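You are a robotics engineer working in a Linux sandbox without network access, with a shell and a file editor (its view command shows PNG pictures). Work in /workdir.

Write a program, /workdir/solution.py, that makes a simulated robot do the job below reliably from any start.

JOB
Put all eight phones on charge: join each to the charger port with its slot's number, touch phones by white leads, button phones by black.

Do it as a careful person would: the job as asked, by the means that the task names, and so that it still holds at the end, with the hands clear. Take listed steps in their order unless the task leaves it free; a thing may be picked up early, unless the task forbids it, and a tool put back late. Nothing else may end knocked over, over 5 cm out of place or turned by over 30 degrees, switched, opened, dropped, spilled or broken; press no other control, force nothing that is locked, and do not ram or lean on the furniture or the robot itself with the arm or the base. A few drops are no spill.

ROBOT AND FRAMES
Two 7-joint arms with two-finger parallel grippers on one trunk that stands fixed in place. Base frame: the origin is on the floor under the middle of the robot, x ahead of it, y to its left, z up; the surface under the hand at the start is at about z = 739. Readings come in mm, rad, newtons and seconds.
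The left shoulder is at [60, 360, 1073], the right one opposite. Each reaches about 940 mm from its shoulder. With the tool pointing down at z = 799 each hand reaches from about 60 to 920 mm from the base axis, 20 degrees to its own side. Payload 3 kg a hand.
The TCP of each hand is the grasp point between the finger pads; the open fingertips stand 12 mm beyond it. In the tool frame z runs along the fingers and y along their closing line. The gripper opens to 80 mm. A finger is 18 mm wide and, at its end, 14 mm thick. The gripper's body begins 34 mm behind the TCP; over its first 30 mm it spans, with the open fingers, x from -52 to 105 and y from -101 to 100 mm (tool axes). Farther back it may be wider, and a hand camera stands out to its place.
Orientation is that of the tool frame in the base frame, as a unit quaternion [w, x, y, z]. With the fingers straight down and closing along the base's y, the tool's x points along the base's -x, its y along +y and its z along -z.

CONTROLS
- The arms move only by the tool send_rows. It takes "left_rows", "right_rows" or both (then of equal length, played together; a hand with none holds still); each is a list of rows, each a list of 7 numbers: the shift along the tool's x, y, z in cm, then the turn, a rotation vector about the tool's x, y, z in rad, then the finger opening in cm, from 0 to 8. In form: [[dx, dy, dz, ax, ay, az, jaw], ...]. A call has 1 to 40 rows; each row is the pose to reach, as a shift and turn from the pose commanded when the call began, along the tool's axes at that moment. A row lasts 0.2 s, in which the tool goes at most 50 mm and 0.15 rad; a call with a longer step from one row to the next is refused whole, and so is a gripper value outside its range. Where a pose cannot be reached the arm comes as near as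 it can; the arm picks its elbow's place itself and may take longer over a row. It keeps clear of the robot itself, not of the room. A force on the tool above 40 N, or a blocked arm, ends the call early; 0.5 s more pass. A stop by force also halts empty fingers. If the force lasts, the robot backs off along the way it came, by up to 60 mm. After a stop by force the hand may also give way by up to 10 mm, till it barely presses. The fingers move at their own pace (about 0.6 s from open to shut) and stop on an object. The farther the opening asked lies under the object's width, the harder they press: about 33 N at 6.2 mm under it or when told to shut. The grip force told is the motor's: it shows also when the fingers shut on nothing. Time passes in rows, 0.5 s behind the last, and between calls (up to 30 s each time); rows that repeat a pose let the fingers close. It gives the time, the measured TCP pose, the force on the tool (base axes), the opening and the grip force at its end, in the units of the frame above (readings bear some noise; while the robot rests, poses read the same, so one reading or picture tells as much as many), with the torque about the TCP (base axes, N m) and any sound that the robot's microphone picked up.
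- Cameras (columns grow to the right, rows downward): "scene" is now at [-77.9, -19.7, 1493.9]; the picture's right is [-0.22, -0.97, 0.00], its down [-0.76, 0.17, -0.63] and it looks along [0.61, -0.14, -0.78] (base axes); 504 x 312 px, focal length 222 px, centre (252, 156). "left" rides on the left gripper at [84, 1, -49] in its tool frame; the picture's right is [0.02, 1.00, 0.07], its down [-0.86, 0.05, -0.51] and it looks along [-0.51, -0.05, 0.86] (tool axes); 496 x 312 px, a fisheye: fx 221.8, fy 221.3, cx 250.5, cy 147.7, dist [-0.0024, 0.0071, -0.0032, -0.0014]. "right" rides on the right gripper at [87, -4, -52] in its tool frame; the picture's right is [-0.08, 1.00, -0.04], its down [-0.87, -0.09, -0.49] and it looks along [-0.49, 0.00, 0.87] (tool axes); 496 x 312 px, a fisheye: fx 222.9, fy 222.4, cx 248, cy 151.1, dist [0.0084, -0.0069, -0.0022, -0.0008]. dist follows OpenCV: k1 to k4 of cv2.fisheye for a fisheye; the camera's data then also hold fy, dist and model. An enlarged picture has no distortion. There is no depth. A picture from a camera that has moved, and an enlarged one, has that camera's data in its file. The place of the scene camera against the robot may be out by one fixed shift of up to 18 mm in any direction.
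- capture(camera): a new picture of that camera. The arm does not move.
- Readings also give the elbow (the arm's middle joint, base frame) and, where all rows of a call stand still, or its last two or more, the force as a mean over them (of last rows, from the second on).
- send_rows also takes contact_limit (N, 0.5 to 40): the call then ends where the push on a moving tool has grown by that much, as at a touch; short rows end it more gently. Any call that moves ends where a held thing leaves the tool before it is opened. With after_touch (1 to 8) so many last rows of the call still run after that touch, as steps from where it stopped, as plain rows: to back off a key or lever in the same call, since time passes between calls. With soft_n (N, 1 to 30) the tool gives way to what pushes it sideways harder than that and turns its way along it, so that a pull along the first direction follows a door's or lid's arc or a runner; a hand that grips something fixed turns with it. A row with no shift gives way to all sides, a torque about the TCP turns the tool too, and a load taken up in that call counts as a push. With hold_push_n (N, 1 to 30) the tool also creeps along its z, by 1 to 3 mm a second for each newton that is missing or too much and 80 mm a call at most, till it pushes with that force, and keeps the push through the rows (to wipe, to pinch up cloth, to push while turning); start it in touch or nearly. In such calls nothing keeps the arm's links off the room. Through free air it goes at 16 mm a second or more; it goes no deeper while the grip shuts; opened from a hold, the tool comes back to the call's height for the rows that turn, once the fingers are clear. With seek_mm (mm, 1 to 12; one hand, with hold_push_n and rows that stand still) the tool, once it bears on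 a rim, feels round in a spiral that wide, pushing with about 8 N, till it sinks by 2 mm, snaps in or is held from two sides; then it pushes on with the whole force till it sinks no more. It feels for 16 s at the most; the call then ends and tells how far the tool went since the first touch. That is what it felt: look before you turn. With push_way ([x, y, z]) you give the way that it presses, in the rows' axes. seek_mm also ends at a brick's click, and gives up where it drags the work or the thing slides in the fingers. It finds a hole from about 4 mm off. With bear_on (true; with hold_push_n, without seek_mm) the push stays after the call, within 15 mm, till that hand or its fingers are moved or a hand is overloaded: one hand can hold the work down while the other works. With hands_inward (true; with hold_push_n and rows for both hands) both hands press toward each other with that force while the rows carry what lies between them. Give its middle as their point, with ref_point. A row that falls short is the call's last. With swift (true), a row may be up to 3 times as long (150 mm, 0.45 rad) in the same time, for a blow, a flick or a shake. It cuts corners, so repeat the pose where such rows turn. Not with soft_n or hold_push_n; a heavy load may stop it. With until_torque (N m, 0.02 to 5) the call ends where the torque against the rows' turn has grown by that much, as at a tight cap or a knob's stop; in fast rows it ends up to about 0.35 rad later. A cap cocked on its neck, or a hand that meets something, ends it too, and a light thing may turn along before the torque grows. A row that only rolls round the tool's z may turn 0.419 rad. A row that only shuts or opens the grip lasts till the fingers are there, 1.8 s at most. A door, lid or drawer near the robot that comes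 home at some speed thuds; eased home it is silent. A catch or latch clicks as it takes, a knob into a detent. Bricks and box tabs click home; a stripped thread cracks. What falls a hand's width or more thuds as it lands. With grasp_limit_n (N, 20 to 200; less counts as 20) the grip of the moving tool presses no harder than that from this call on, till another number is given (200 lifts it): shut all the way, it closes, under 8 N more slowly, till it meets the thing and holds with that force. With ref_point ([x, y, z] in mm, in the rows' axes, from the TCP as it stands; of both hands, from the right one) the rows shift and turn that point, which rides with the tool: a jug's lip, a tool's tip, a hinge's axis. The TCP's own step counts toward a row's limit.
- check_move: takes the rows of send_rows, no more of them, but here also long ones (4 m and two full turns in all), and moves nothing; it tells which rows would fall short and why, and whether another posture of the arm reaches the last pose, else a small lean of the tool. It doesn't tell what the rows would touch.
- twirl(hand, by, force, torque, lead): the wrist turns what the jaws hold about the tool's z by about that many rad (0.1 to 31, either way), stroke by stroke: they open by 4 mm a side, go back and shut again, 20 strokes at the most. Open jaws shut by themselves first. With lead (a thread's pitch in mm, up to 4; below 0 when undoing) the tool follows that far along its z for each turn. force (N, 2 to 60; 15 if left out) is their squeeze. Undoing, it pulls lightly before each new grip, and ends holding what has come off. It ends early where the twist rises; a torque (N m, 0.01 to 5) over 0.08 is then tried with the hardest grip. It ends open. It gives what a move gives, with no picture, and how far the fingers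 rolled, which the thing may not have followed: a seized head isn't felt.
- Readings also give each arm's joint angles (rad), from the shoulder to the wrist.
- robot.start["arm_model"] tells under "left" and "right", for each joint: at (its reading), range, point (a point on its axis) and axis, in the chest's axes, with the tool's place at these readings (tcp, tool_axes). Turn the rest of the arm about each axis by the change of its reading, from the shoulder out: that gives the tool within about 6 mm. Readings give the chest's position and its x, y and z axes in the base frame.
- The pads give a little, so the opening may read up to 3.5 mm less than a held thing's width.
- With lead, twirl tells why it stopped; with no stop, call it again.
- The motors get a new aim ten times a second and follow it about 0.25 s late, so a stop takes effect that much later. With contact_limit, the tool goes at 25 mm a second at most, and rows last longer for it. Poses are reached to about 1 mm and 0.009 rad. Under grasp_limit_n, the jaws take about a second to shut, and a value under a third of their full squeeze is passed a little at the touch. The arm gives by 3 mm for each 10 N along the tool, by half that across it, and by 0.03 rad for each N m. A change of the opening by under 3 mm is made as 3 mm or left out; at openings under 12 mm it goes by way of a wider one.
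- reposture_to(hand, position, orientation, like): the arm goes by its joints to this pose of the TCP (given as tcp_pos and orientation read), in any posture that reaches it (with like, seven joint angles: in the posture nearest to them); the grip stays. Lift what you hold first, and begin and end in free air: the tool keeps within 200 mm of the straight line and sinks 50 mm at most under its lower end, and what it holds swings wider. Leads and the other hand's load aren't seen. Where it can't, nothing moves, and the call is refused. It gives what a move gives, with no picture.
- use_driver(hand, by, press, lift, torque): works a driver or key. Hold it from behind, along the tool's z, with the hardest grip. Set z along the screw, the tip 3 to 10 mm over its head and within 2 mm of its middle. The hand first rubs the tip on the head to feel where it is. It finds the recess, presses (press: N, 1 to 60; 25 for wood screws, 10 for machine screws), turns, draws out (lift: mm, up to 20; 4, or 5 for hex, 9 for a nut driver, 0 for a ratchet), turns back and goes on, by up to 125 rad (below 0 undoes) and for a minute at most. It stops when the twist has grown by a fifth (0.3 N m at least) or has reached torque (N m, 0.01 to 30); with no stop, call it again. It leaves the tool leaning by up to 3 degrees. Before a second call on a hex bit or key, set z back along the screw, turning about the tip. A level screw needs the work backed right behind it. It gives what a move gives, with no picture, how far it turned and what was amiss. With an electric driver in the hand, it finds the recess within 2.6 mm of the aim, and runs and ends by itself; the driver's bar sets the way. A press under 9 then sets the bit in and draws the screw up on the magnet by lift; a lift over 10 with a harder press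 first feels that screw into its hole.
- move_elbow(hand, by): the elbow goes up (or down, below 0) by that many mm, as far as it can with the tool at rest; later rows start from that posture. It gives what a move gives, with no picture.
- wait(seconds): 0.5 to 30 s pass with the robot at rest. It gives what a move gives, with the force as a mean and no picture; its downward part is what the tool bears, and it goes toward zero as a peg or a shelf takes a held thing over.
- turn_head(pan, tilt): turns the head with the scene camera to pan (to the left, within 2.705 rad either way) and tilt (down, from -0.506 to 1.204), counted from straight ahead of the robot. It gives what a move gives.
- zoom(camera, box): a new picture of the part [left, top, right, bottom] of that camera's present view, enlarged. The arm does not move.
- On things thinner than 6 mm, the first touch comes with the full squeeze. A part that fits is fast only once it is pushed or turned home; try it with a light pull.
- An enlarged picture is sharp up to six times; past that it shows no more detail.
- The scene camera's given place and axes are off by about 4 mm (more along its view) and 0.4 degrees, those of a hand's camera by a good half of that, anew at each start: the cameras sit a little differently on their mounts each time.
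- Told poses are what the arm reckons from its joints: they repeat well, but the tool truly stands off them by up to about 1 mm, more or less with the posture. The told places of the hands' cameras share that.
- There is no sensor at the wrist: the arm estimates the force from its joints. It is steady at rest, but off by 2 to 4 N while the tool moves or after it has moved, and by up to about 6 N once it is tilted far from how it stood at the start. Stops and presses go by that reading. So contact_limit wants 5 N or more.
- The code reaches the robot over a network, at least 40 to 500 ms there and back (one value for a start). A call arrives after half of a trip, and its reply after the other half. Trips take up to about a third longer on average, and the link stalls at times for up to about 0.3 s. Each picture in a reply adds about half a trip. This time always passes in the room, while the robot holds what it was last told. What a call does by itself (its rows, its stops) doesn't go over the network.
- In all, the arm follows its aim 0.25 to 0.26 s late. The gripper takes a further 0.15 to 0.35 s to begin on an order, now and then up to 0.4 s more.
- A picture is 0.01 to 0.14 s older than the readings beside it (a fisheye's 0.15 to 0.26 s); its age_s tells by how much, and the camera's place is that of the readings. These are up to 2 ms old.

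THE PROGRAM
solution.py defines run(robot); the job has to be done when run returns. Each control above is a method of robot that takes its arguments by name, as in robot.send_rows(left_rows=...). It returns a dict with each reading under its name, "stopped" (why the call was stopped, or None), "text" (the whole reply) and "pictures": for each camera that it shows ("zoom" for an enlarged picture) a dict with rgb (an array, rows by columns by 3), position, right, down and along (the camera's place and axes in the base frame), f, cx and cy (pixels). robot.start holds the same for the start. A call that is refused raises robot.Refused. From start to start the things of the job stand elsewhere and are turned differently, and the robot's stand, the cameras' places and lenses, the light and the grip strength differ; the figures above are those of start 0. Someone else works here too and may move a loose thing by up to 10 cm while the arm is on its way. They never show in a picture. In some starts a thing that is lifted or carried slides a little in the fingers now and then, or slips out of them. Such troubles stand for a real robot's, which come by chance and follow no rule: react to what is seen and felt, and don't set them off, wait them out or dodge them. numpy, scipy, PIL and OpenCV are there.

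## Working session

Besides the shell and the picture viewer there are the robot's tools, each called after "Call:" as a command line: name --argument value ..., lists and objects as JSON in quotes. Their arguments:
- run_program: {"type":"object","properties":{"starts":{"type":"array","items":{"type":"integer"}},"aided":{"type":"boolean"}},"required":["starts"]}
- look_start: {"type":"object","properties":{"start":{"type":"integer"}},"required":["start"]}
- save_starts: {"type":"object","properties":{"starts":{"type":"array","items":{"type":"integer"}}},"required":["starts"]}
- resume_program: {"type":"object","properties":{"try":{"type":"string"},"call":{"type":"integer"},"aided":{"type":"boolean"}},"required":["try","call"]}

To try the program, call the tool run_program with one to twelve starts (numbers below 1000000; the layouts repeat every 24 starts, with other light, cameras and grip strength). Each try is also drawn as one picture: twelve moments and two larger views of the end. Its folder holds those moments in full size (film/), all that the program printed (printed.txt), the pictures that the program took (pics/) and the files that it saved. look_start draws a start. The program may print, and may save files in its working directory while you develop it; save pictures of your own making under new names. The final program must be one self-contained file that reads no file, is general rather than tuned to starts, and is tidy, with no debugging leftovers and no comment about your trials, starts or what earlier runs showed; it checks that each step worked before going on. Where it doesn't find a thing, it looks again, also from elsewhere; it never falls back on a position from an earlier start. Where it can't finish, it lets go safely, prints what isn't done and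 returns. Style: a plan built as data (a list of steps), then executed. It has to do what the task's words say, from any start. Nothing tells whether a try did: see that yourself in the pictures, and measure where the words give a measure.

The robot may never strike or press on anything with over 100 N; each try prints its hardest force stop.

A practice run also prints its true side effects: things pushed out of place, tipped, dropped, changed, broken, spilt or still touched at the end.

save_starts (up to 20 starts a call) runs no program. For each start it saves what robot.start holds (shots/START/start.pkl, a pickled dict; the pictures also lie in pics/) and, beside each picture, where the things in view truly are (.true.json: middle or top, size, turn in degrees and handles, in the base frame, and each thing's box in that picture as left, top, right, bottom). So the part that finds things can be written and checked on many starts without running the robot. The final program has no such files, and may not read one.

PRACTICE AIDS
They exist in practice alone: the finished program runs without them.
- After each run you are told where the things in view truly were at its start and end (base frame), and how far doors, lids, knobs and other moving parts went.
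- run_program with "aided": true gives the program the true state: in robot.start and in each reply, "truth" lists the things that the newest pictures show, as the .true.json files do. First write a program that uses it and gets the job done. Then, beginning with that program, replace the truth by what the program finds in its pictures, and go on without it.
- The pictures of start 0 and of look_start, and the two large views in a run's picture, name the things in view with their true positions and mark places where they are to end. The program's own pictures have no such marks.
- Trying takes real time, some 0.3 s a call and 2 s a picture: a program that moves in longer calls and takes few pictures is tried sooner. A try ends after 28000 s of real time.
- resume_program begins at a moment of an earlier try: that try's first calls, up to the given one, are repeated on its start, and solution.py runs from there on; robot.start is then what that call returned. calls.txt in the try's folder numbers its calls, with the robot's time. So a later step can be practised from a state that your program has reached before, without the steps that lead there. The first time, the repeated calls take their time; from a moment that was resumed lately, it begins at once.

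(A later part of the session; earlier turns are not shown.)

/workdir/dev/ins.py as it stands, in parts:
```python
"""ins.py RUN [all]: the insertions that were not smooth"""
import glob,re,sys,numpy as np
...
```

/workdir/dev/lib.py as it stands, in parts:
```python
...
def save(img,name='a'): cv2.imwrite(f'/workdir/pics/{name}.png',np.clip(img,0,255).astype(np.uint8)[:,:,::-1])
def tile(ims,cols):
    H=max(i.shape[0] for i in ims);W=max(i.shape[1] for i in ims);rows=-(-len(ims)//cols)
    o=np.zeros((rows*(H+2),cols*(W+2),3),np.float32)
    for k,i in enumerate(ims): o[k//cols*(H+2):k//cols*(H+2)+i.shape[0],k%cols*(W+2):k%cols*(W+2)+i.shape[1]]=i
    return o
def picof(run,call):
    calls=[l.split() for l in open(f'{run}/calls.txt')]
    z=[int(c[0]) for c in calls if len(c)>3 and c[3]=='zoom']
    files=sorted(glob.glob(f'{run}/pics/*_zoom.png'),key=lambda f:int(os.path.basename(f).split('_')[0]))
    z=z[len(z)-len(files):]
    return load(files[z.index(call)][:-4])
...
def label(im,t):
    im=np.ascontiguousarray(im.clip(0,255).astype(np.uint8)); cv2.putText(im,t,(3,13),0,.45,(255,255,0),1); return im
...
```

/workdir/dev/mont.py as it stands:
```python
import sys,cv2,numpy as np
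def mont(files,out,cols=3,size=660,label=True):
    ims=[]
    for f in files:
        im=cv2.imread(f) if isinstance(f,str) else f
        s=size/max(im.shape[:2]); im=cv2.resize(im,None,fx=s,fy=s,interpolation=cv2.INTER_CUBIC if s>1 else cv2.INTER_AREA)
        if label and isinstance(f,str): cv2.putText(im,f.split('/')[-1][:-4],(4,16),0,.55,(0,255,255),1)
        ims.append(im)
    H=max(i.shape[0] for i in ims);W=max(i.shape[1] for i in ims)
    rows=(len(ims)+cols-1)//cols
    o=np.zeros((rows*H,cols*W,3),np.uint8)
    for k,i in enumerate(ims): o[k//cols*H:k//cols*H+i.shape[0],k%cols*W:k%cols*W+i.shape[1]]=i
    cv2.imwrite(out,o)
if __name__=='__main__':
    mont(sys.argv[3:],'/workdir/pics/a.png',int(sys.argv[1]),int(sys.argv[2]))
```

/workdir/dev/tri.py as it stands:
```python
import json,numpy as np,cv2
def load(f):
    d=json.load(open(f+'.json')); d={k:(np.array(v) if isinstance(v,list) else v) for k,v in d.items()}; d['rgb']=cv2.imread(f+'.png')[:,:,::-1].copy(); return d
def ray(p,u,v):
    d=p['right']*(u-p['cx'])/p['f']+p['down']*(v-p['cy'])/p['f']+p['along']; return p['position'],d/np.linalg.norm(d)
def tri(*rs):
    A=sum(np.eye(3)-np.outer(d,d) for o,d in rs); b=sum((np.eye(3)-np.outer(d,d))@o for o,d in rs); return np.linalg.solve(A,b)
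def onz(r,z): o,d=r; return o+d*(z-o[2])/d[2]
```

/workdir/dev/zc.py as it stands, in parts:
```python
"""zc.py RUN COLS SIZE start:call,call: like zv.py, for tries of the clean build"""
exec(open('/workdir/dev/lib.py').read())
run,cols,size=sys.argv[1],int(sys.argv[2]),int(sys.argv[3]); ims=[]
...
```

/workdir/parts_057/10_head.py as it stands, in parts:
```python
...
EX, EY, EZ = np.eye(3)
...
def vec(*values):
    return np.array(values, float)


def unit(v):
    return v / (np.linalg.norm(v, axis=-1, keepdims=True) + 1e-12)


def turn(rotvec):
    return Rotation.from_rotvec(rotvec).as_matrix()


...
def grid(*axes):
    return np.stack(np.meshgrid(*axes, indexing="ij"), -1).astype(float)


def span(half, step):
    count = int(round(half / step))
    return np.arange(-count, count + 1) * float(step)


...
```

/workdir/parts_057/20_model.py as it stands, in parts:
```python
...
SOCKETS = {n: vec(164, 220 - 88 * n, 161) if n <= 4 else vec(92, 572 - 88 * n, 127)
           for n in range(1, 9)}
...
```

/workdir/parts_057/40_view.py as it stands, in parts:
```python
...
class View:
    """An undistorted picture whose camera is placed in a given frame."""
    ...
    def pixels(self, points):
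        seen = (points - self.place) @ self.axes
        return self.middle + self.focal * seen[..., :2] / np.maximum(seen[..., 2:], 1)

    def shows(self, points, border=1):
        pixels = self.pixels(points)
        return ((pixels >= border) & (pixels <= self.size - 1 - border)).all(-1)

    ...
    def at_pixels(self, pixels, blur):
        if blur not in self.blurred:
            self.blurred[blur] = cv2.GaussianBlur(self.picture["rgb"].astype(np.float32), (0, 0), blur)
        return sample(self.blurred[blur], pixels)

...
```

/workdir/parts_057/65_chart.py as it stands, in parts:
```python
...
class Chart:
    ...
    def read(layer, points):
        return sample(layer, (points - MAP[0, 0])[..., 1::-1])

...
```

Call:
run_program --starts '[120,121,122,123,124,125,126,127,128,129,130,131]' --aided false

```text
start 120: the program ran to its end; ended at 3077 s after 1772 calls; force stops 0; side effects: none; picture: runs/057_start120/film.png
truly, at the start (base frame, mm): charging lead middle [549.0, 139.0, 738.0]; charger plug middle [525.0, 31.0, 740.0], turned 178.0 degrees; phone plug middle [567.0, 31.0, 740.0], turned 178.0 degrees; charging lead middle [744.0, 25.0, 738.0]; charger plug middle [682.0, -67.0, 740.0], turned 157.0 degrees; phone plug middle [722.0, -83.0, 740.0], turned 157.0 degrees; charging lead middle [480.0, -530.0, 739.0]; charger plug middle [473.0, -418.0, 740.0], turned -2.0 degrees; phone plug middle [511.0, -426.0, 740.0], turned -5.0 degrees; charging lead middle [573.0, -573.0, 738.0]; charger plug middle [541.0, -467.0, 740.0], turned 6.0 degrees; phone plug middle [583.0, -464.0, 740.0], turned 6.0 degrees; charging lead middle [382.0, 99.0, 738.0]; charger plug middle [357.0, -9.0, 741.0], turned 178.0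 degrees; phone plug middle [399.0, -13.0, 740.0], turned 178.0 degrees; charging lead middle [344.0, 8.0, 738.0]
truly, at the end (base frame, mm): charging lead middle [529.0, -308.0, 866.0]; charger plug middle [458.0, -202.0, 777.0], turned -97.0 degrees; phone plug middle [604.0, -367.0, 910.0], turned 82.0 degrees; charging lead middle [543.0, -237.0, 846.0]; charger plug middle [462.0, -172.0, 777.0], turned -97.0 degrees; phone plug middle [614.0, -279.0, 910.0], turned 83.0 degrees; charging lead middle [540.0, -168.0, 856.0]; charger plug middle [466.0, -143.0, 778.0], turned 83.0 degrees; phone plug middle [624.0, -192.0, 910.0], turned -97.0 degrees; charging lead middle [531.0, -114.0, 864.0]; charger plug middle [468.0, -112.0, 777.0], turned -97.0 degrees; phone plug middle [634.0, -105.0, 910.0], turned -98.0 degrees; charging lead middle [504.0, -305.0, 834.0]; charger plug middle [448.0, -291.0, 777.0], turned -96.0 degrees; phone plug middle [543.0, -271.0, 872.0], turned 84.0 degrees; charging lead middle [491.0, -343.0, 827.0]

start 121: the program ran to its end; ended at 3470 s after 1830 calls; force stops 0; side effects: none; picture: runs/057_start121/film.png
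truly, at the start (base frame, mm): charging lead middle [444.0, 23.0, 744.0]; charger plug middle [474.0, -92.0, 745.0], turned -158.0 degrees; phone plug middle [513.0, -51.0, 745.0], turned -161.0 degrees; charging lead middle [627.0, 1.0, 743.0]; charger plug middle [665.0, -103.0, 745.0], turned -149.0 degrees; phone plug middle [700.0, -80.0, 745.0], turned -149.0 degrees; charging lead middle [526.0, -615.0, 743.0]; charger plug middle [498.0, -508.0, 745.0], turned 4.0 degrees; phone plug middle [540.0, -506.0, 745.0], turned 4.0 degrees; charging lead middle [678.0, -606.0, 743.0]; charger plug middle [644.0, -501.0, 745.0], turned 7.0 degrees; phone plug middle [686.0, -497.0, 745.0], turned 7.0 degrees; charging lead middle [324.0, -30.0, 743.0]; charger plug middle [293.0, -136.0, 745.0], turned 175.0 degrees; phone plug middle [335.0, -142.0, 745.0], turned 175.0 degrees; charging lead middle [416.0, 43.0, 744.0]
truly, at the end (base frame, mm): charging lead middle [527.0, -362.0, 880.0]; charger plug middle [449.0, -269.0, 782.0], turned -87.0 degrees; phone plug middle [622.0, -405.0, 915.0], turned 91.0 degrees; charging lead middle [537.0, -285.0, 861.0]; charger plug middle [448.0, -239.0, 782.0], turned -86.0 degrees; phone plug middle [616.0, -317.0, 915.0], turned 91.0 degrees; charging lead middle [531.0, -221.0, 852.0]; charger plug middle [446.0, -209.0, 782.0], turned -86.0 degrees; phone plug middle [610.0, -230.0, 915.0], turned -88.0 degrees; charging lead middle [526.0, -153.0, 853.0]; charger plug middle [443.0, -179.0, 782.0], turned -86.0 degrees; phone plug middle [605.0, -143.0, 915.0], turned -89.0 degrees; charging lead middle [507.0, -397.0, 833.0]; charger plug middle [457.0, -389.0, 782.0], turned -87.0 degrees; phone plug middle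 [549.0, -410.0, 877.0], turned 94.0 degrees; charging lead middle [486.0, -383.0, 843.0]

start 122: the program ran to its end; ended at 2842 s after 1780 calls; force stops 0; side effects: none; picture: runs/057_start122/film.png
truly, at the start (base frame, mm): charging lead middle [497.0, 367.0, 743.0]; charger plug middle [460.0, 262.0, 746.0], turned 171.0 degrees; phone plug middle [501.0, 257.0, 745.0], turned 171.0 degrees; charging lead middle [619.0, 374.0, 743.0]; charger plug middle [572.0, 273.0, 746.0], turned 166.0 degrees; phone plug middle [613.0, 265.0, 745.0], turned 166.0 degrees; charging lead middle [529.0, -320.0, 743.0]; charger plug middle [520.0, -210.0, 746.0], turned -6.0 degrees; phone plug middle [562.0, -216.0, 745.0], turned -6.0 degrees; charging lead middle [765.0, -154.0, 743.0]; phone plug middle [743.0, -44.0, 745.0], turned 33.0 degrees; charging lead middle [311.0, 308.0, 743.0]; charger plug middle [299.0, 198.0, 746.0], turned -175.0 degrees; phone plug middle [341.0, 199.0, 746.0], turned -175.0 degrees; charging lead middle [376.0, 310.0, 743.0]; charger plug middle [382.0, 200.0, 746.0], turned -166.0 degrees
truly, at the end (base frame, mm): charging lead middle [564.0, -55.0, 876.0]; charger plug middle [461.0, 19.0, 783.0], turned -84.0 degrees; phone plug middle [640.0, -109.0, 915.0], turned 99.0 degrees; charging lead middle [541.0, -5.0, 869.0]; charger plug middle [457.0, 49.0, 783.0], turned -83.0 degrees; phone plug middle [630.0, -20.0, 915.0], turned 95.0 degrees; charging lead middle [547.0, 36.0, 877.0]; charger plug middle [454.0, 78.0, 783.0], turned -82.0 degrees; phone plug middle [620.0, 67.0, 915.0], turned -84.0 degrees; charging lead middle [538.0, 89.0, 880.0]; phone plug middle [609.0, 155.0,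 916.0], turned -83.0 degrees; charging lead middle [507.0, -126.0, 832.0]; charger plug middle [475.0, -101.0, 783.0], turned -83.0 degrees; phone plug middle [569.0, -116.0, 877.0], turned 97.0 degrees; charging lead middle [504.0, -82.0, 837.0]; charger plug middle [471.0, -71.0, 783.0], turned -84.0 degrees

start 123: the program ran to its end; ended at 2938 s after 1931 calls; force stops 0; side effects: none; picture: runs/057_start123/film.png
truly, at the start (base frame, mm): charging lead middle [568.0, 219.0, 743.0]; charger plug middle [548.0, 110.0, 745.0], turned -179.0 degrees; phone plug middle [590.0, 112.0, 745.0], turned -179.0 degrees; charging lead middle [700.0, 258.0, 743.0]; charger plug middle [633.0, 169.0, 745.0], turned 154.0 degrees; phone plug middle [672.0, 152.0, 745.0], turned 154.0 degrees; charging lead middle [560.0, -445.0, 743.0]; charger plug middle [533.0, -343.0, 745.0], turned 2.0 degrees; phone plug middle [569.0, -333.0, 745.0], turned 0.0 degrees; charging lead middle [755.0, -395.0, 743.0]; charger plug middle [708.0, -295.0, 745.0], turned 14.0 degrees; phone plug middle [749.0, -286.0, 745.0], turned 14.0 degrees; charging lead middle [405.0, 166.0, 743.0]; charger plug middle [399.0, 56.0, 745.0], turned -172.0 degrees; phone plug middle [441.0, 59.0, 746.0], turned -172.0 degrees; charging lead middle [508.0, 285.0, 743.0]
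truly, at the end (base frame, mm): charging lead middle [585.0, -100.0, 869.0]; charger plug middle [508.0, -32.0, 783.0], turned -93.0 degrees; phone plug middle [666.0, -133.0, 915.0], turned 85.0 degrees; charging lead middle [587.0, -170.0, 865.0]; charger plug middle [505.0, -63.0, 783.0], turned -94.0 degrees; phone plug middle [660.0, -219.0, 915.0], turned 85.0 degrees; charging lead middle [592.0, -32.0, 876.0]; charger plug middle [510.0, -2.0, 783.0], turned -93.0 degrees; phone plug middle [672.0, -40.0, 916.0], turned 86.0 degrees; charging lead middle [585.0, -19.0, 893.0]; phone plug middle [677.0, 44.0, 915.0], turned 86.0 degrees; charging lead middle [546.0, -200.0, 834.0]; charger plug middle [498.0, -183.0, 783.0], turned -93.0 degrees; phone plug middle [588.0, -215.0, 877.0], turned 87.0 degrees; charging lead middle [545.0, -133.0, 828.0]; charger plug middle [501.0, -152.0, 783.0], turned -94.0 degrees

start 124: the program ran to its end; ended at 3361 s after 2278 calls; force stops 0; side effects: none; picture: runs/057_start124/film.png
truly, at the start (base frame, mm): charging lead middle [615.0, 222.0, 751.0]; charger plug middle [603.0, 113.0, 753.0], turned -175.0 degrees; phone plug middle [645.0, 117.0, 753.0], turned -175.0 degrees; charging lead middle [732.0, 190.0, 751.0]; charger plug middle [737.0, 79.0, 753.0], turned -166.0 degrees; phone plug middle [778.0, 90.0, 753.0], turned -166.0 degrees; charging lead middle [540.0, -476.0, 751.0]; charger plug middle [543.0, -365.0, 753.0], turned -13.0 degrees; phone plug middle [584.0, -376.0, 753.0], turned -13.0 degrees; charging lead middle [743.0, -417.0, 751.0]; charging lead middle [432.0, 185.0, 751.0]; charger plug middle [415.0, 75.0, 753.0], turned -178.0 degrees; phone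 plug middle [457.0, 74.0, 754.0], turned -178.0 degrees; charging lead middle [537.0, 157.0, 751.0]; charger plug middle [522.0, 47.0, 753.0], turned -177.0 degrees; phone plug middle [564.0, 47.0, 754.0], turned -177.0 degrees
truly, at the end (base frame, mm): charging lead middle [617.0, -256.0, 864.0]; charger plug middle [533.0, -146.0, 791.0], turned -94.0 degrees; phone plug middle [686.0, -303.0, 923.0], turned 83.0 degrees; charging lead middle [615.0, -162.0, 896.0]; charger plug middle [534.0, -116.0, 791.0], turned 86.0 degrees; phone plug middle [692.0, -216.0, 924.0], turned 84.0 degrees; charging lead middle [612.0, -111.0, 874.0]; charger plug middle [537.0, -86.0, 791.0], turned 86.0 degrees; phone plug middle [698.0, -127.0, 923.0], turned -95.0 degrees; charging lead middle [623.0, -25.0, 881.0]; charger plug middle [539.0, -56.0, 791.0], turned -94.0 degrees; phone plug middle [703.0, -40.0, 924.0], turned 86.0 degrees; charging lead middle [571.0, -288.0, 845.0]; charger plug middle [524.0, -266.0, 791.0], turned -94.0 degrees; phone plug middle [614.0, -299.0, 885.0], turned 86.0 degrees; charging lead middle [585.0, -257.0, 852.0]

start 125: the program ran to its end; ended at 2918 s after 1854 calls; force stops 1, the hardest at 40 N; side effects: none; picture: runs/057_start125/film.png
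truly, at the start (base frame, mm): charging lead middle [508.0, 172.0, 736.0]; charger plug middle [473.0, 67.0, 739.0], turned 173.0 degrees; phone plug middle [515.0, 62.0, 738.0], turned 173.0 degrees; charging lead middle [719.0, 44.0, 736.0]; charger plug middle [659.0, -46.0, 739.0], turned 152.0 degrees; phone plug middle [697.0, -65.0, 738.0], turned 152.0 degrees; charging lead middle [440.0, -542.0, 736.0]; charger plug middle [437.0, -431.0, 739.0], turned -9.0 degrees; phone plug middle [478.0, -439.0, 738.0], turned -9.0 degrees; charging lead middle [621.0, -499.0, 736.0]; charger plug middle [592.0, -393.0, 739.0], turned 4.0 degrees; phone plug middle [634.0, -391.0, 738.0], turned 4.0 degrees; charging lead middle [358.0, 123.0, 736.0]; charger plug middle [327.0, 17.0, 739.0], turned 174.0 degrees; phone plug middle [368.0, 10.0, 739.0], turned 174.0 degrees; charging lead middle [413.0, 234.0, 736.0]
truly, at the end (base frame, mm): charging lead middle [486.0, -252.0, 863.0]; charger plug middle [428.0, -139.0, 776.0], turned -96.0 degrees; phone plug middle [576.0, -302.0, 908.0], turned 82.0 degrees; charging lead middle [499.0, -174.0, 850.0]; charger plug middle [432.0, -110.0, 776.0], turned -96.0 degrees; phone plug middle [585.0, -215.0, 908.0], turned 81.0 degrees; charging lead middle [502.0, -138.0, 864.0]; charger plug middle [435.0, -80.0, 776.0], turned -96.0 degrees; phone plug middle [594.0, -128.0, 908.0], turned -97.0 degrees; charging lead middle [493.0, -43.0, 871.0]; charger plug middle [438.0, -50.0, 776.0], turned -96.0 degrees; phone plug middle [601.0, -40.0, 909.0], turned 82.0 degrees; charging lead middle [464.0, -282.0, 827.0]; charger plug middle [416.0, -259.0, 776.0], turned -96.0 degrees; phone plug middle [504.0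, -295.0, 870.0], turned 84.0 degrees; charging lead middle [470.0, -253.0, 834.0]

start 126: the program ran to its end; ended at 2967 s after 1820 calls; force stops 0; side effects: none; picture: runs/057_start126/film.png
truly, at the start (base frame, mm): charging lead middle [554.0, 267.0, 736.0]; charger plug middle [516.0, 163.0, 738.0], turned 171.0 degrees; phone plug middle [558.0, 158.0, 737.0], turned 171.0 degrees; charging lead middle [698.0, 140.0, 736.0]; phone plug middle [729.0, 35.0, 737.0], turned -174.0 degrees; charging lead middle [525.0, -427.0, 736.0]; charger plug middle [495.0, -321.0, 738.0], turned 5.0 degrees; phone plug middle [537.0, -319.0, 737.0], turned 5.0 degrees; charging lead middle [718.0, -437.0, 736.0]; charger plug middle [697.0, -329.0, 738.0], turned 0.0 degrees; phone plug middle [739.0, -330.0, 737.0], turned 0.0 degrees; charging lead middle [404.0, 196.0, 736.0]; charger plug middle [385.0, 91.0, 738.0], turned 172.0 degrees; phone plug middle [427.0, 82.0, 738.0], turned 172.0 degrees; charging lead middle [475.0, 290.0, 736.0]; charger plug middle [435.0, 186.0, 738.0], turned 170.0 degrees
truly, at the end (base frame, mm): charging lead middle [546.0, -172.0, 866.0]; charger plug middle [471.0, -61.0, 775.0], turned -93.0 degrees; phone plug middle [628.0, -215.0, 908.0], turned 85.0 degrees; charging lead middle [550.0, -87.0, 855.0]; charger plug middle [473.0, -31.0, 775.0], turned -93.0 degrees; phone plug middle [632.0, -128.0, 908.0], turned 86.0 degrees; charging lead middle [548.0, -61.0, 871.0]; charger plug middle [474.0, -1.0, 775.0], turned -91.0 degrees; phone plug middle [636.0, -40.0, 908.0], turned -94.0 degrees; charging lead middle [560.0, -4.0, 874.0]; phone plug middle [640.0, 48.0, 908.0], turned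 -93.0 degrees; charging lead middle [514.0, -204.0, 828.0]; charger plug middle [466.0, -182.0, 775.0], turned -92.0 degrees; phone plug middle [556.0, -212.0, 870.0], turned 88.0 degrees; charging lead middle [495.0, -170.0, 828.0]; charger plug middle [466.0, -152.0, 776.0], turned -93.0 degrees

start 127: the program ran to its end; ended at 2991 s after 1741 calls; force stops 0; side effects: none; picture: runs/057_start127/film.png
truly, at the start (base frame, mm): charging lead middle [546.0, 241.0, 744.0]; charger plug middle [507.0, 137.0, 746.0], turned 170.0 degrees; phone plug middle [548.0, 131.0, 745.0], turned 170.0 degrees; charging lead middle [652.0, 233.0, 744.0]; charger plug middle [634.0, 124.0, 746.0], turned -178.0 degrees; phone plug middle [676.0, 126.0, 745.0], turned -178.0 degrees; charging lead middle [467.0, -419.0, 744.0]; charger plug middle [454.0, -309.0, 746.0], turned -4.0 degrees; phone plug middle [496.0, -314.0, 745.0], turned -4.0 degrees; charging lead middle [551.0, -505.0, 744.0]; charger plug middle [523.0, -398.0, 746.0], turned 4.0 degrees; phone plug middle [565.0, -396.0, 745.0], turned 4.0 degrees; charging lead middle [384.0, 295.0, 744.0]; charger plug middle [353.0, 198.0, 746.0], turned 168.0 degrees; phone plug middle [394.0, 187.0, 746.0], turned 168.0 degrees; charging lead middle [393.0, 108.0, 744.0]
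truly, at the end (base frame, mm): charging lead middle [502.0, -208.0, 867.0]; charger plug middle [445.0, -97.0, 783.0], turned -96.0 degrees; phone plug middle [593.0, -260.0, 916.0], turned 81.0 degrees; charging lead middle [521.0, -137.0, 864.0]; charger plug middle [449.0, -67.0, 783.0], turned -96.0 degrees; phone plug middle [603.0, -173.0, 916.0], turned 83.0 degrees; charging lead middle [537.0, -42.0, 887.0]; charger plug middle [455.0, -7.0, 783.0], turned -96.0 degrees; phone plug middle [621.0, 2.0, 915.0], turned -96.0 degrees; charging lead middle [527.0, -98.0, 883.0]; phone plug middle [611.0, -86.0, 915.0], turned -97.0 degrees; charging lead middle [450.0, -259.0, 857.0]; charger plug middle [433.0, -217.0, 783.0], turned -94.0 degrees; phone plug middle [522.0, -253.0, 878.0], turned 84.0 degrees; charging lead middle [474.0, -211.0, 836.0]; charger plug middle [436.0, -188.0, 784.0], turned -96.0 degrees

start 128: the program ran to its end; ended at 3124 s after 1809 calls; force stops 0; side effects: none; picture: runs/057_start128/film.png
truly, at the start (base frame, mm): charging lead middle [523.0, 267.0, 744.0]; charger plug middle [488.0, 162.0, 747.0], turned 172.0 degrees; phone plug middle [529.0, 158.0, 746.0], turned 172.0 degrees; charging lead middle [704.0, 299.0, 744.0]; charger plug middle [642.0, 212.0, 747.0], turned 147.0 degrees; phone plug middle [678.0, 190.0, 746.0], turned 147.0 degrees; charging lead middle [546.0, -365.0, 744.0]; charger plug middle [498.0, -265.0, 747.0], turned 15.0 degrees; phone plug middle [539.0, -255.0, 746.0], turned 15.0 degrees; charging lead middle [746.0, -250.0, 747.0]; charging lead middle [284.0, 187.0, 743.0]; charger plug middle [320.0, 82.0, 747.0], turned -150.0 degrees; phone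 plug middle [357.0, 101.0, 747.0], turned -150.0 degrees; charging lead middle [358.0, 274.0, 745.0]; charger plug middle [372.0, 164.0, 747.0], turned -162.0 degrees; phone plug middle [413.0, 175.0, 747.0], turned -162.0 degrees
truly, at the end (base frame, mm): charging lead middle [552.0, -64.0, 859.0]; charger plug middle [463.0, 3.0, 784.0], turned -89.0 degrees; phone plug middle [628.0, -85.0, 917.0], turned 90.0 degrees; charging lead middle [547.0, -129.0, 866.0]; charger plug middle [464.0, -26.0, 784.0], turned -90.0 degrees; phone plug middle [628.0, -172.0, 916.0], turned 89.0 degrees; charging lead middle [545.0, -22.0, 880.0]; charger plug middle [463.0, 34.0, 784.0], turned -88.0 degrees; phone plug middle [626.0, 4.0, 916.0], turned -91.0 degrees; charging lead middle [539.0, 33.0, 874.0]; phone plug middle [626.0, 92.0, 916.0], turned -90.0 degrees; charging lead middle [511.0, -159.0, 834.0]; charger plug middle [464.0, -147.0, 784.0], turned -89.0 degrees; phone plug middle [556.0, -173.0, 878.0], turned 90.0 degrees; charging lead middle [495.0, -124.0, 831.0]; charger plug middle [464.0, -117.0, 784.0], turned -89.0 degrees

start 129: the program ran to its end; ended at 3025 s after 1785 calls; force stops 0; side effects: none; picture: runs/057_start129/film.png
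truly, at the start (base frame, mm): charging lead middle [513.0, 236.0, 740.0]; charger plug middle [500.0, 126.0, 743.0], turned -176.0 degrees; phone plug middle [542.0, 130.0, 742.0], turned -176.0 degrees; charging lead middle [661.0, 292.0, 740.0]; charger plug middle [632.0, 185.0, 743.0], turned 176.0 degrees; phone plug middle [674.0, 183.0, 742.0], turned 176.0 degrees; charging lead middle [537.0, -406.0, 740.0]; charger plug middle [535.0, -295.0, 743.0], turned -10.0 degrees; phone plug middle [576.0, -303.0, 742.0], turned -10.0 degrees; charging lead middle [780.0, -397.0, 740.0]; charger plug middle [722.0, -307.0, 743.0], turned 29.0 degrees; phone plug middle [760.0, -287.0, 742.0], turned 29.0 degrees; charging lead middle [331.0, 132.0, 740.0]; charger plug middle [322.0, 21.0, 743.0], turned -174.0 degrees; phone plug middle [364.0, 23.0, 743.0], turned -174.0 degrees; charging lead middle [382.0, 196.0, 740.0]
truly, at the end (base frame, mm): charging lead middle [561.0, -77.0, 859.0]; charger plug middle [478.0, -34.0, 780.0], turned -85.0 degrees; phone plug middle [649.0, -108.0, 912.0], turned 93.0 degrees; charging lead middle [577.0, -148.0, 868.0]; charger plug middle [480.0, -64.0, 780.0], turned -83.0 degrees; phone plug middle [658.0, -194.0, 912.0], turned 93.0 degrees; charging lead middle [548.0, -39.0, 865.0]; charger plug middle [475.0, -4.0, 780.0], turned -84.0 degrees; phone plug middle [641.0, -19.0, 912.0], turned -87.0 degrees; charging lead middle [560.0, 8.0, 881.0]; phone plug middle [632.0, 68.0, 912.0], turned -85.0 degrees; charging lead middle [543.0, -199.0, 833.0]; charger plug middle [492.0, -184.0, 780.0], turned -84.0 degrees; phone plug middle [585.0, -201.0, 874.0], turned 96.0 degrees; charging lead middle [521.0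, -111.0, 831.0]; charger plug middle [486.0, -125.0, 780.0], turned -85.0 degrees

start 130: the program ran to its end; ended at 3769 s after 1954 calls; force stops 0; side effects: none; picture: runs/057_start130/film.png
truly, at the start (base frame, mm): charging lead middle [529.0, 305.0, 740.0]; charger plug middle [502.0, 197.0, 743.0], turned 177.0 degrees; phone plug middle [544.0, 196.0, 742.0], turned 177.0 degrees; charging lead middle [756.0, 160.0, 740.0]; phone plug middle [751.0, 48.0, 742.0], turned 152.0 degrees; charging lead middle [558.0, -411.0, 740.0]; charger plug middle [549.0, -299.0, 743.0], turned 3.0 degrees; phone plug middle [569.0, -308.0, 742.0], turned 1.0 degrees; charging lead middle [630.0, -384.0, 740.0]; charger plug middle [614.0, -275.0, 743.0], turned -2.0 degrees; phone plug middle [656.0, -277.0, 742.0], turned -2.0 degrees; charging lead middle [376.0, 297.0, 741.0]; charger plug middle [335.0, 192.0, 743.0], turned 172.0 degrees; phone plug middle [376.0, 186.0, 743.0], turned 169.0 degrees; charging lead middle [385.0, 200.0, 740.0]; charger plug middle [378.0, 84.0, 743.0], turned -171.0 degrees
truly, at the end (base frame, mm): charging lead middle [570.0, -136.0, 859.0]; charger plug middle [480.0, -38.0, 780.0], turned -88.0 degrees; phone plug middle [647.0, -181.0, 912.0], turned 89.0 degrees; charging lead middle [533.0, -61.0, 873.0]; charger plug middle [480.0, -8.0, 780.0], turned -89.0 degrees; phone plug middle [646.0, -92.0, 913.0], turned 93.0 degrees; charging lead middle [554.0, 15.0, 888.0]; charger plug middle [479.0, 53.0, 780.0], turned -88.0 degrees; phone plug middle [641.0, 83.0, 912.0], turned 91.0 degrees; charging lead middle [553.0, -40.0, 875.0]; phone plug middle [643.0, -6.0, 912.0], turned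 -89.0 degrees; charging lead middle [529.0, -171.0, 830.0]; charger plug middle [483.0, -158.0, 780.0], turned -89.0 degrees; phone plug middle [575.0, -183.0, 874.0], turned 91.0 degrees; charging lead middle [514.0, -135.0, 826.0]; charger plug middle [482.0, -128.0, 780.0], turned -89.0 degrees

start 131: the program ran to its end; ended at 2922 s after 1774 calls; force stops 0; side effects: none; picture: runs/057_start131/film.png
truly, at the start (base frame, mm): charging lead middle [545.0, 283.0, 747.0]; charger plug middle [532.0, 172.0, 749.0], turned -176.0 degrees; phone plug middle [574.0, 177.0, 749.0], turned -176.0 degrees; charging lead middle [772.0, 297.0, 747.0]; charger plug middle [731.0, 200.0, 749.0], turned 155.0 degrees; phone plug middle [770.0, 184.0, 749.0], turned 155.0 degrees; charging lead middle [636.0, -435.0, 747.0]; charger plug middle [590.0, -334.0, 749.0], turned 13.0 degrees; phone plug middle [632.0, -326.0, 749.0], turned 13.0 degrees; charging lead middle [741.0, -403.0, 747.0]; charger plug middle [749.0, -292.0, 749.0], turned -15.0 degrees; phone plug middle [789.0, -304.0, 749.0], turned -15.0 degrees; charging lead middle [401.0, 183.0, 747.0]; charger plug middle [366.0, 76.0, 749.0], turned 173.0 degrees; phone plug middle [408.0, 71.0, 750.0], turned 173.0 degrees; charging lead middle [462.0, 229.0, 747.0]
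truly, at the end (base frame, mm): charging lead middle [632.0, -143.0, 869.0]; charger plug middle [531.0, -54.0, 787.0], turned -84.0 degrees; phone plug middle [709.0, -183.0, 919.0], turned 94.0 degrees; charging lead middle [606.0, -82.0, 871.0]; charger plug middle [528.0, -24.0, 787.0], turned -84.0 degrees; phone plug middle [701.0, -97.0, 919.0], turned -87.0 degrees; charging lead middle [612.0, -49.0, 874.0]; charger plug middle [525.0, 6.0, 786.0], turned -83.0 degrees; phone plug middle [691.0, -9.0, 919.0], turned -84.0 degrees; charging lead middle [604.0, 19.0, 896.0]; charger plug middle [522.0, 35.0, 786.0], turned -83.0 degrees; phone plug middle [682.0, 79.0, 919.0], turned -84.0 degrees; charging lead middle [595.0, -187.0, 838.0]; charger plug middle [544.0, -174.0, 787.0], turned -84.0 degrees; phone plug middle [638.0, -191.0, 881.0], turned 96.0 degrees; charging lead middle [607.0, -153.0, 844.0]
```

```bash
cd /workdir; cat runs/057_start*/printed.txt | head; cmp solution.py runs/057_start131/solution.py && echo same file; python - <<'E'
import cv2,glob,numpy as np,sys
ims=[]
for s in range(120,132):
    f=sorted(glob.glob(f'/workdir/runs/057_start{s}/film/*.png'))[-1]; im=cv2.imread(f); H,W=im.shape[:2]
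    c=im[int(H*.29):int(H*.66),int(W*.36):int(W*.64)]; k=500/c.shape[1]
    c=cv2.resize((255*(c/255.)**.7).astype(np.uint8),None,fx=k,fy=k,interpolation=cv2.INTER_LANCZOS4); cv2.putText(c,str(s),(4,18),0,.7,(0,255,255),2); ims.append(c)
print(H,W,ims[0].shape)
for n,p in (('a',ims[:6]),('b',ims[6:])): cv2.imwrite(f'/workdir/pics/{n}.png',np.vstack([np.hstack(p[:3]),np.hstack(p[3:])]))
E
```

```text
same file
400 640 (416, 500, 3)
```

View /workdir/pics/a.png

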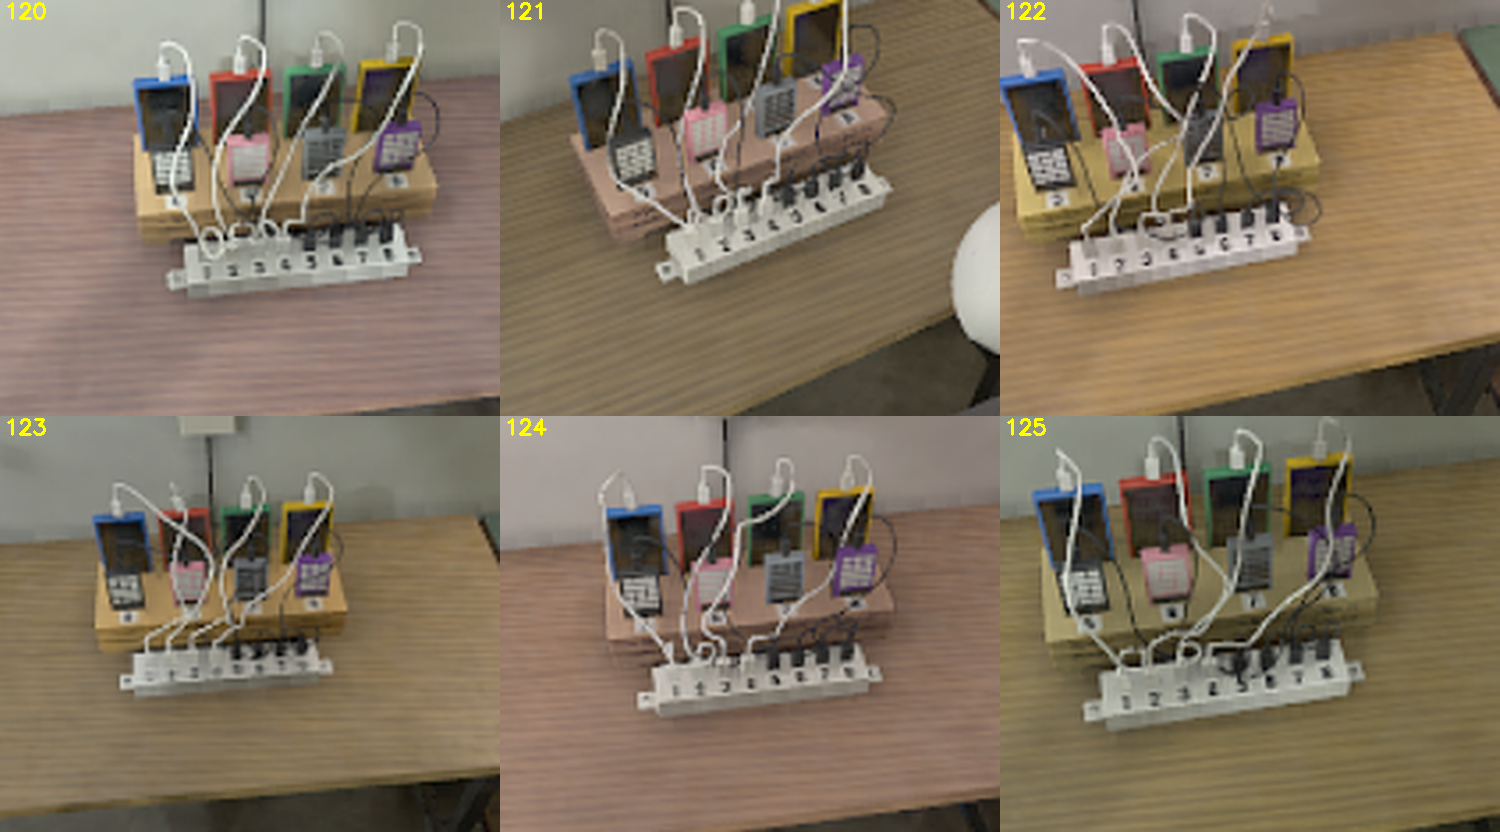

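View /workdir/pics/b.png

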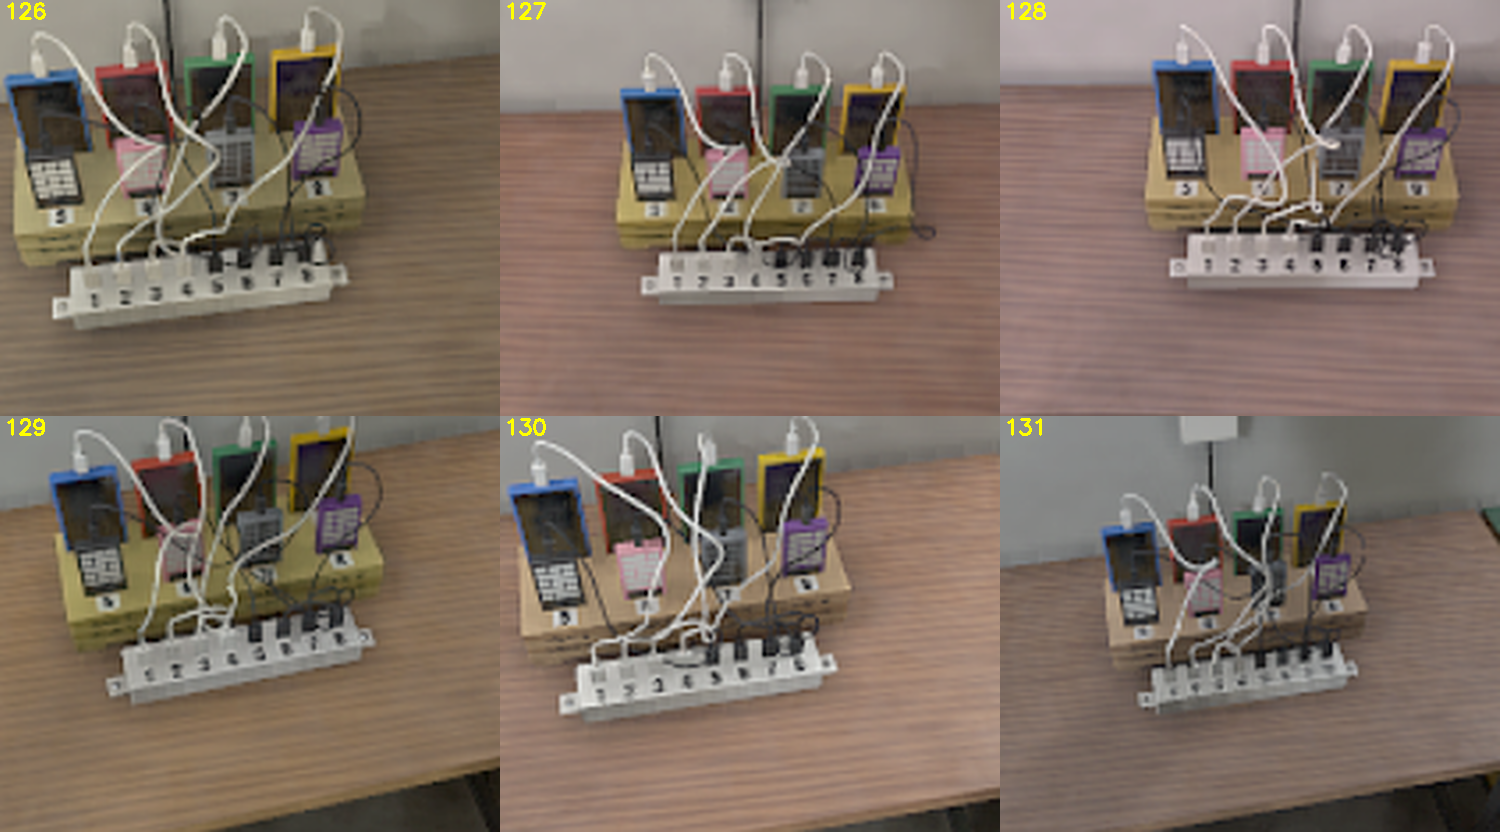

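```bash
cd /workdir; cat > /tmp/t.py <<'E'
exec(open('/workdir/dev/lib.py').read())
import itertools,re
P4={120:(458,-202,777,-97),121:(449,-269,782,-86.5),122:(461,19,783,-83.3),123:(505,-63,783,-93.4),124:(533,-146,791,-94),125:(428,-139,776,-96),126:(471,-61,775,-92.6),127:(445,-97,783,-96),128:(464,-26,784,-89.5),129:(480,-64,780,-84.4),130:(480,-38,780,-88.7),131:(531,-54,787,-84)}
ims=[]
for s,(x,y,z,a) in P4.items():
    R=turn(EZ*np.radians(a+90)); fr=(vec(x,y,z-41)-R@vec(0,15,0),R); r=f'/workdir/runs/057_start{s}'
    files=sorted(glob.glob(r+'/pics/*_zoom.png'),key=lambda f:int(os.path.basename(f).split('_')[0]))
    pts=np.array([SOCKETS[n]+12*EZ for n in (5,6,7,8)])
    for f in files[::-1]:
        v=View(load(f[:-4]),fr)
        if all(v.shows(p,6) for p in pts): break
    row=[]
    for p in pts:
        ray=unit(p-v.place); e1=unit(np.cross(ray,EZ)); e2=np.cross(ray,e1); g=grid(span(30,.5),span(30,.5))
        row.append(255*(v.at_pixels(v.pixels(p+g[...,:1]*e2+g[...,1:]*e1),0.3).clip(0)/255)**.6)
    ims.append(label(np.hstack(row),f'{s} pic -{len(files)-files.index(f)}'))
    L=''.join(l.split()[3][0] for l in open(r+'/calls.txt')); print(s,'insertions',len(re.findall('r+zszz',L)),end='; ')
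save(tile(ims,3))
E
python /tmp/t.py
```

```text
120 insertions 16; 121 insertions 16; 122 insertions 16; 123 insertions 16; 124 insertions 18; 125 insertions 16; 126 insertions 16; 127 insertions 16; 128 insertions 16; 129 insertions 16; 130 insertions 17; 131 insertions 16; 
```

View /workdir/pics/a.png

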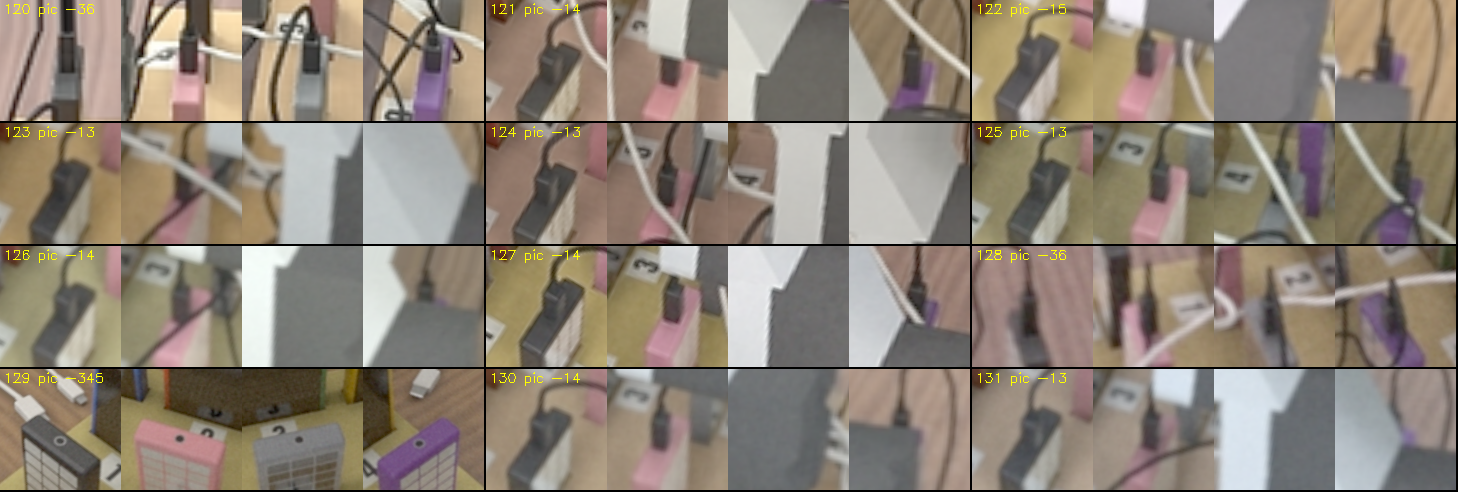

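```bash
cd /workdir; python - <<'E'
s=open('/tmp/t.py').read()
a=s.index("    for f in files[::-1]:"); b=s.index("        ray=unit")
s=s[:a]+"""    row=[]; views=[View(load(f[:-4]),fr) for f in files[:-130:-1]]
    for p in pts:
        v=next((v for v in views if v.shows(p,6) and v.place[1]*np.sign(p[1])>150 and v.place[2]>350),views[0]); print(views.index(v),end=' ')
"""+s[b:]
s=s.replace("f'{s} pic -{len(files)-files.index(f)}'","str(s)").replace("print(s,'insertions',len(re.findall('r+zszz',L)),end='; ')","print('|',s)")
exec(s)
E
cmp solution.py runs/057_start120/solution.py && echo "solution.py is the tested file"
```

```text
8 8 31 31 | 120
9 9 32 32 | 121
10 10 34 34 | 122
8 8 30 30 | 123
8 8 92 92 | 124
8 8 38 38 | 125
9 9 33 33 | 126
9 9 39 39 | 127
8 8 31 31 | 128
8 8 32 32 | 129
9 9 31 31 | 130
8 8 32 32 | 131
solution.py is the tested file
```

View /workdir/pics/a.png

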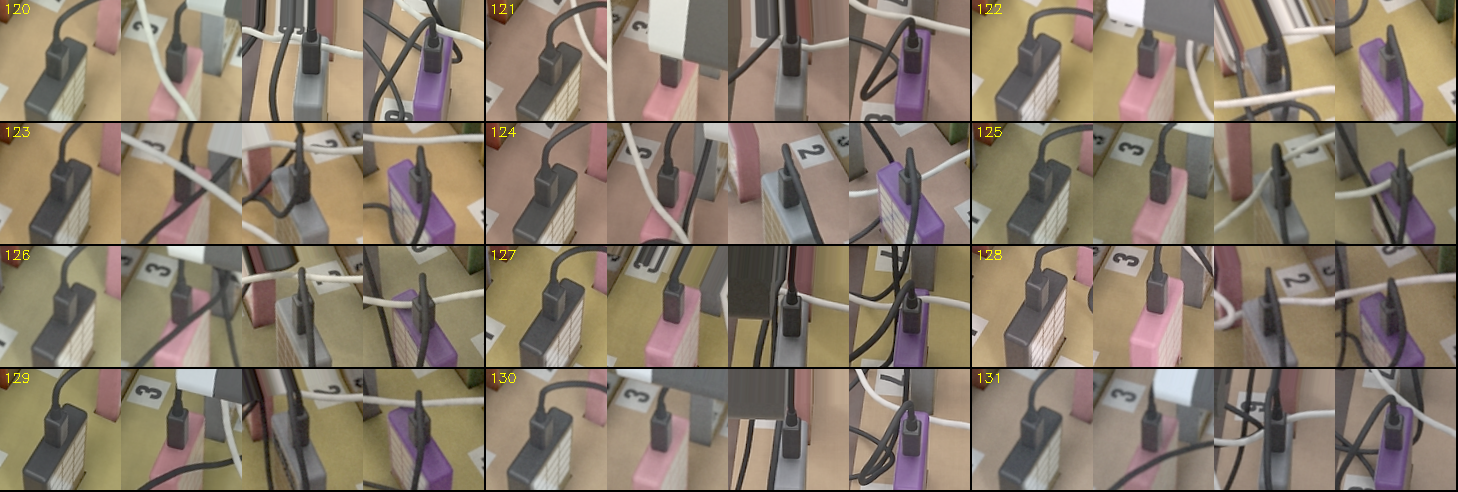

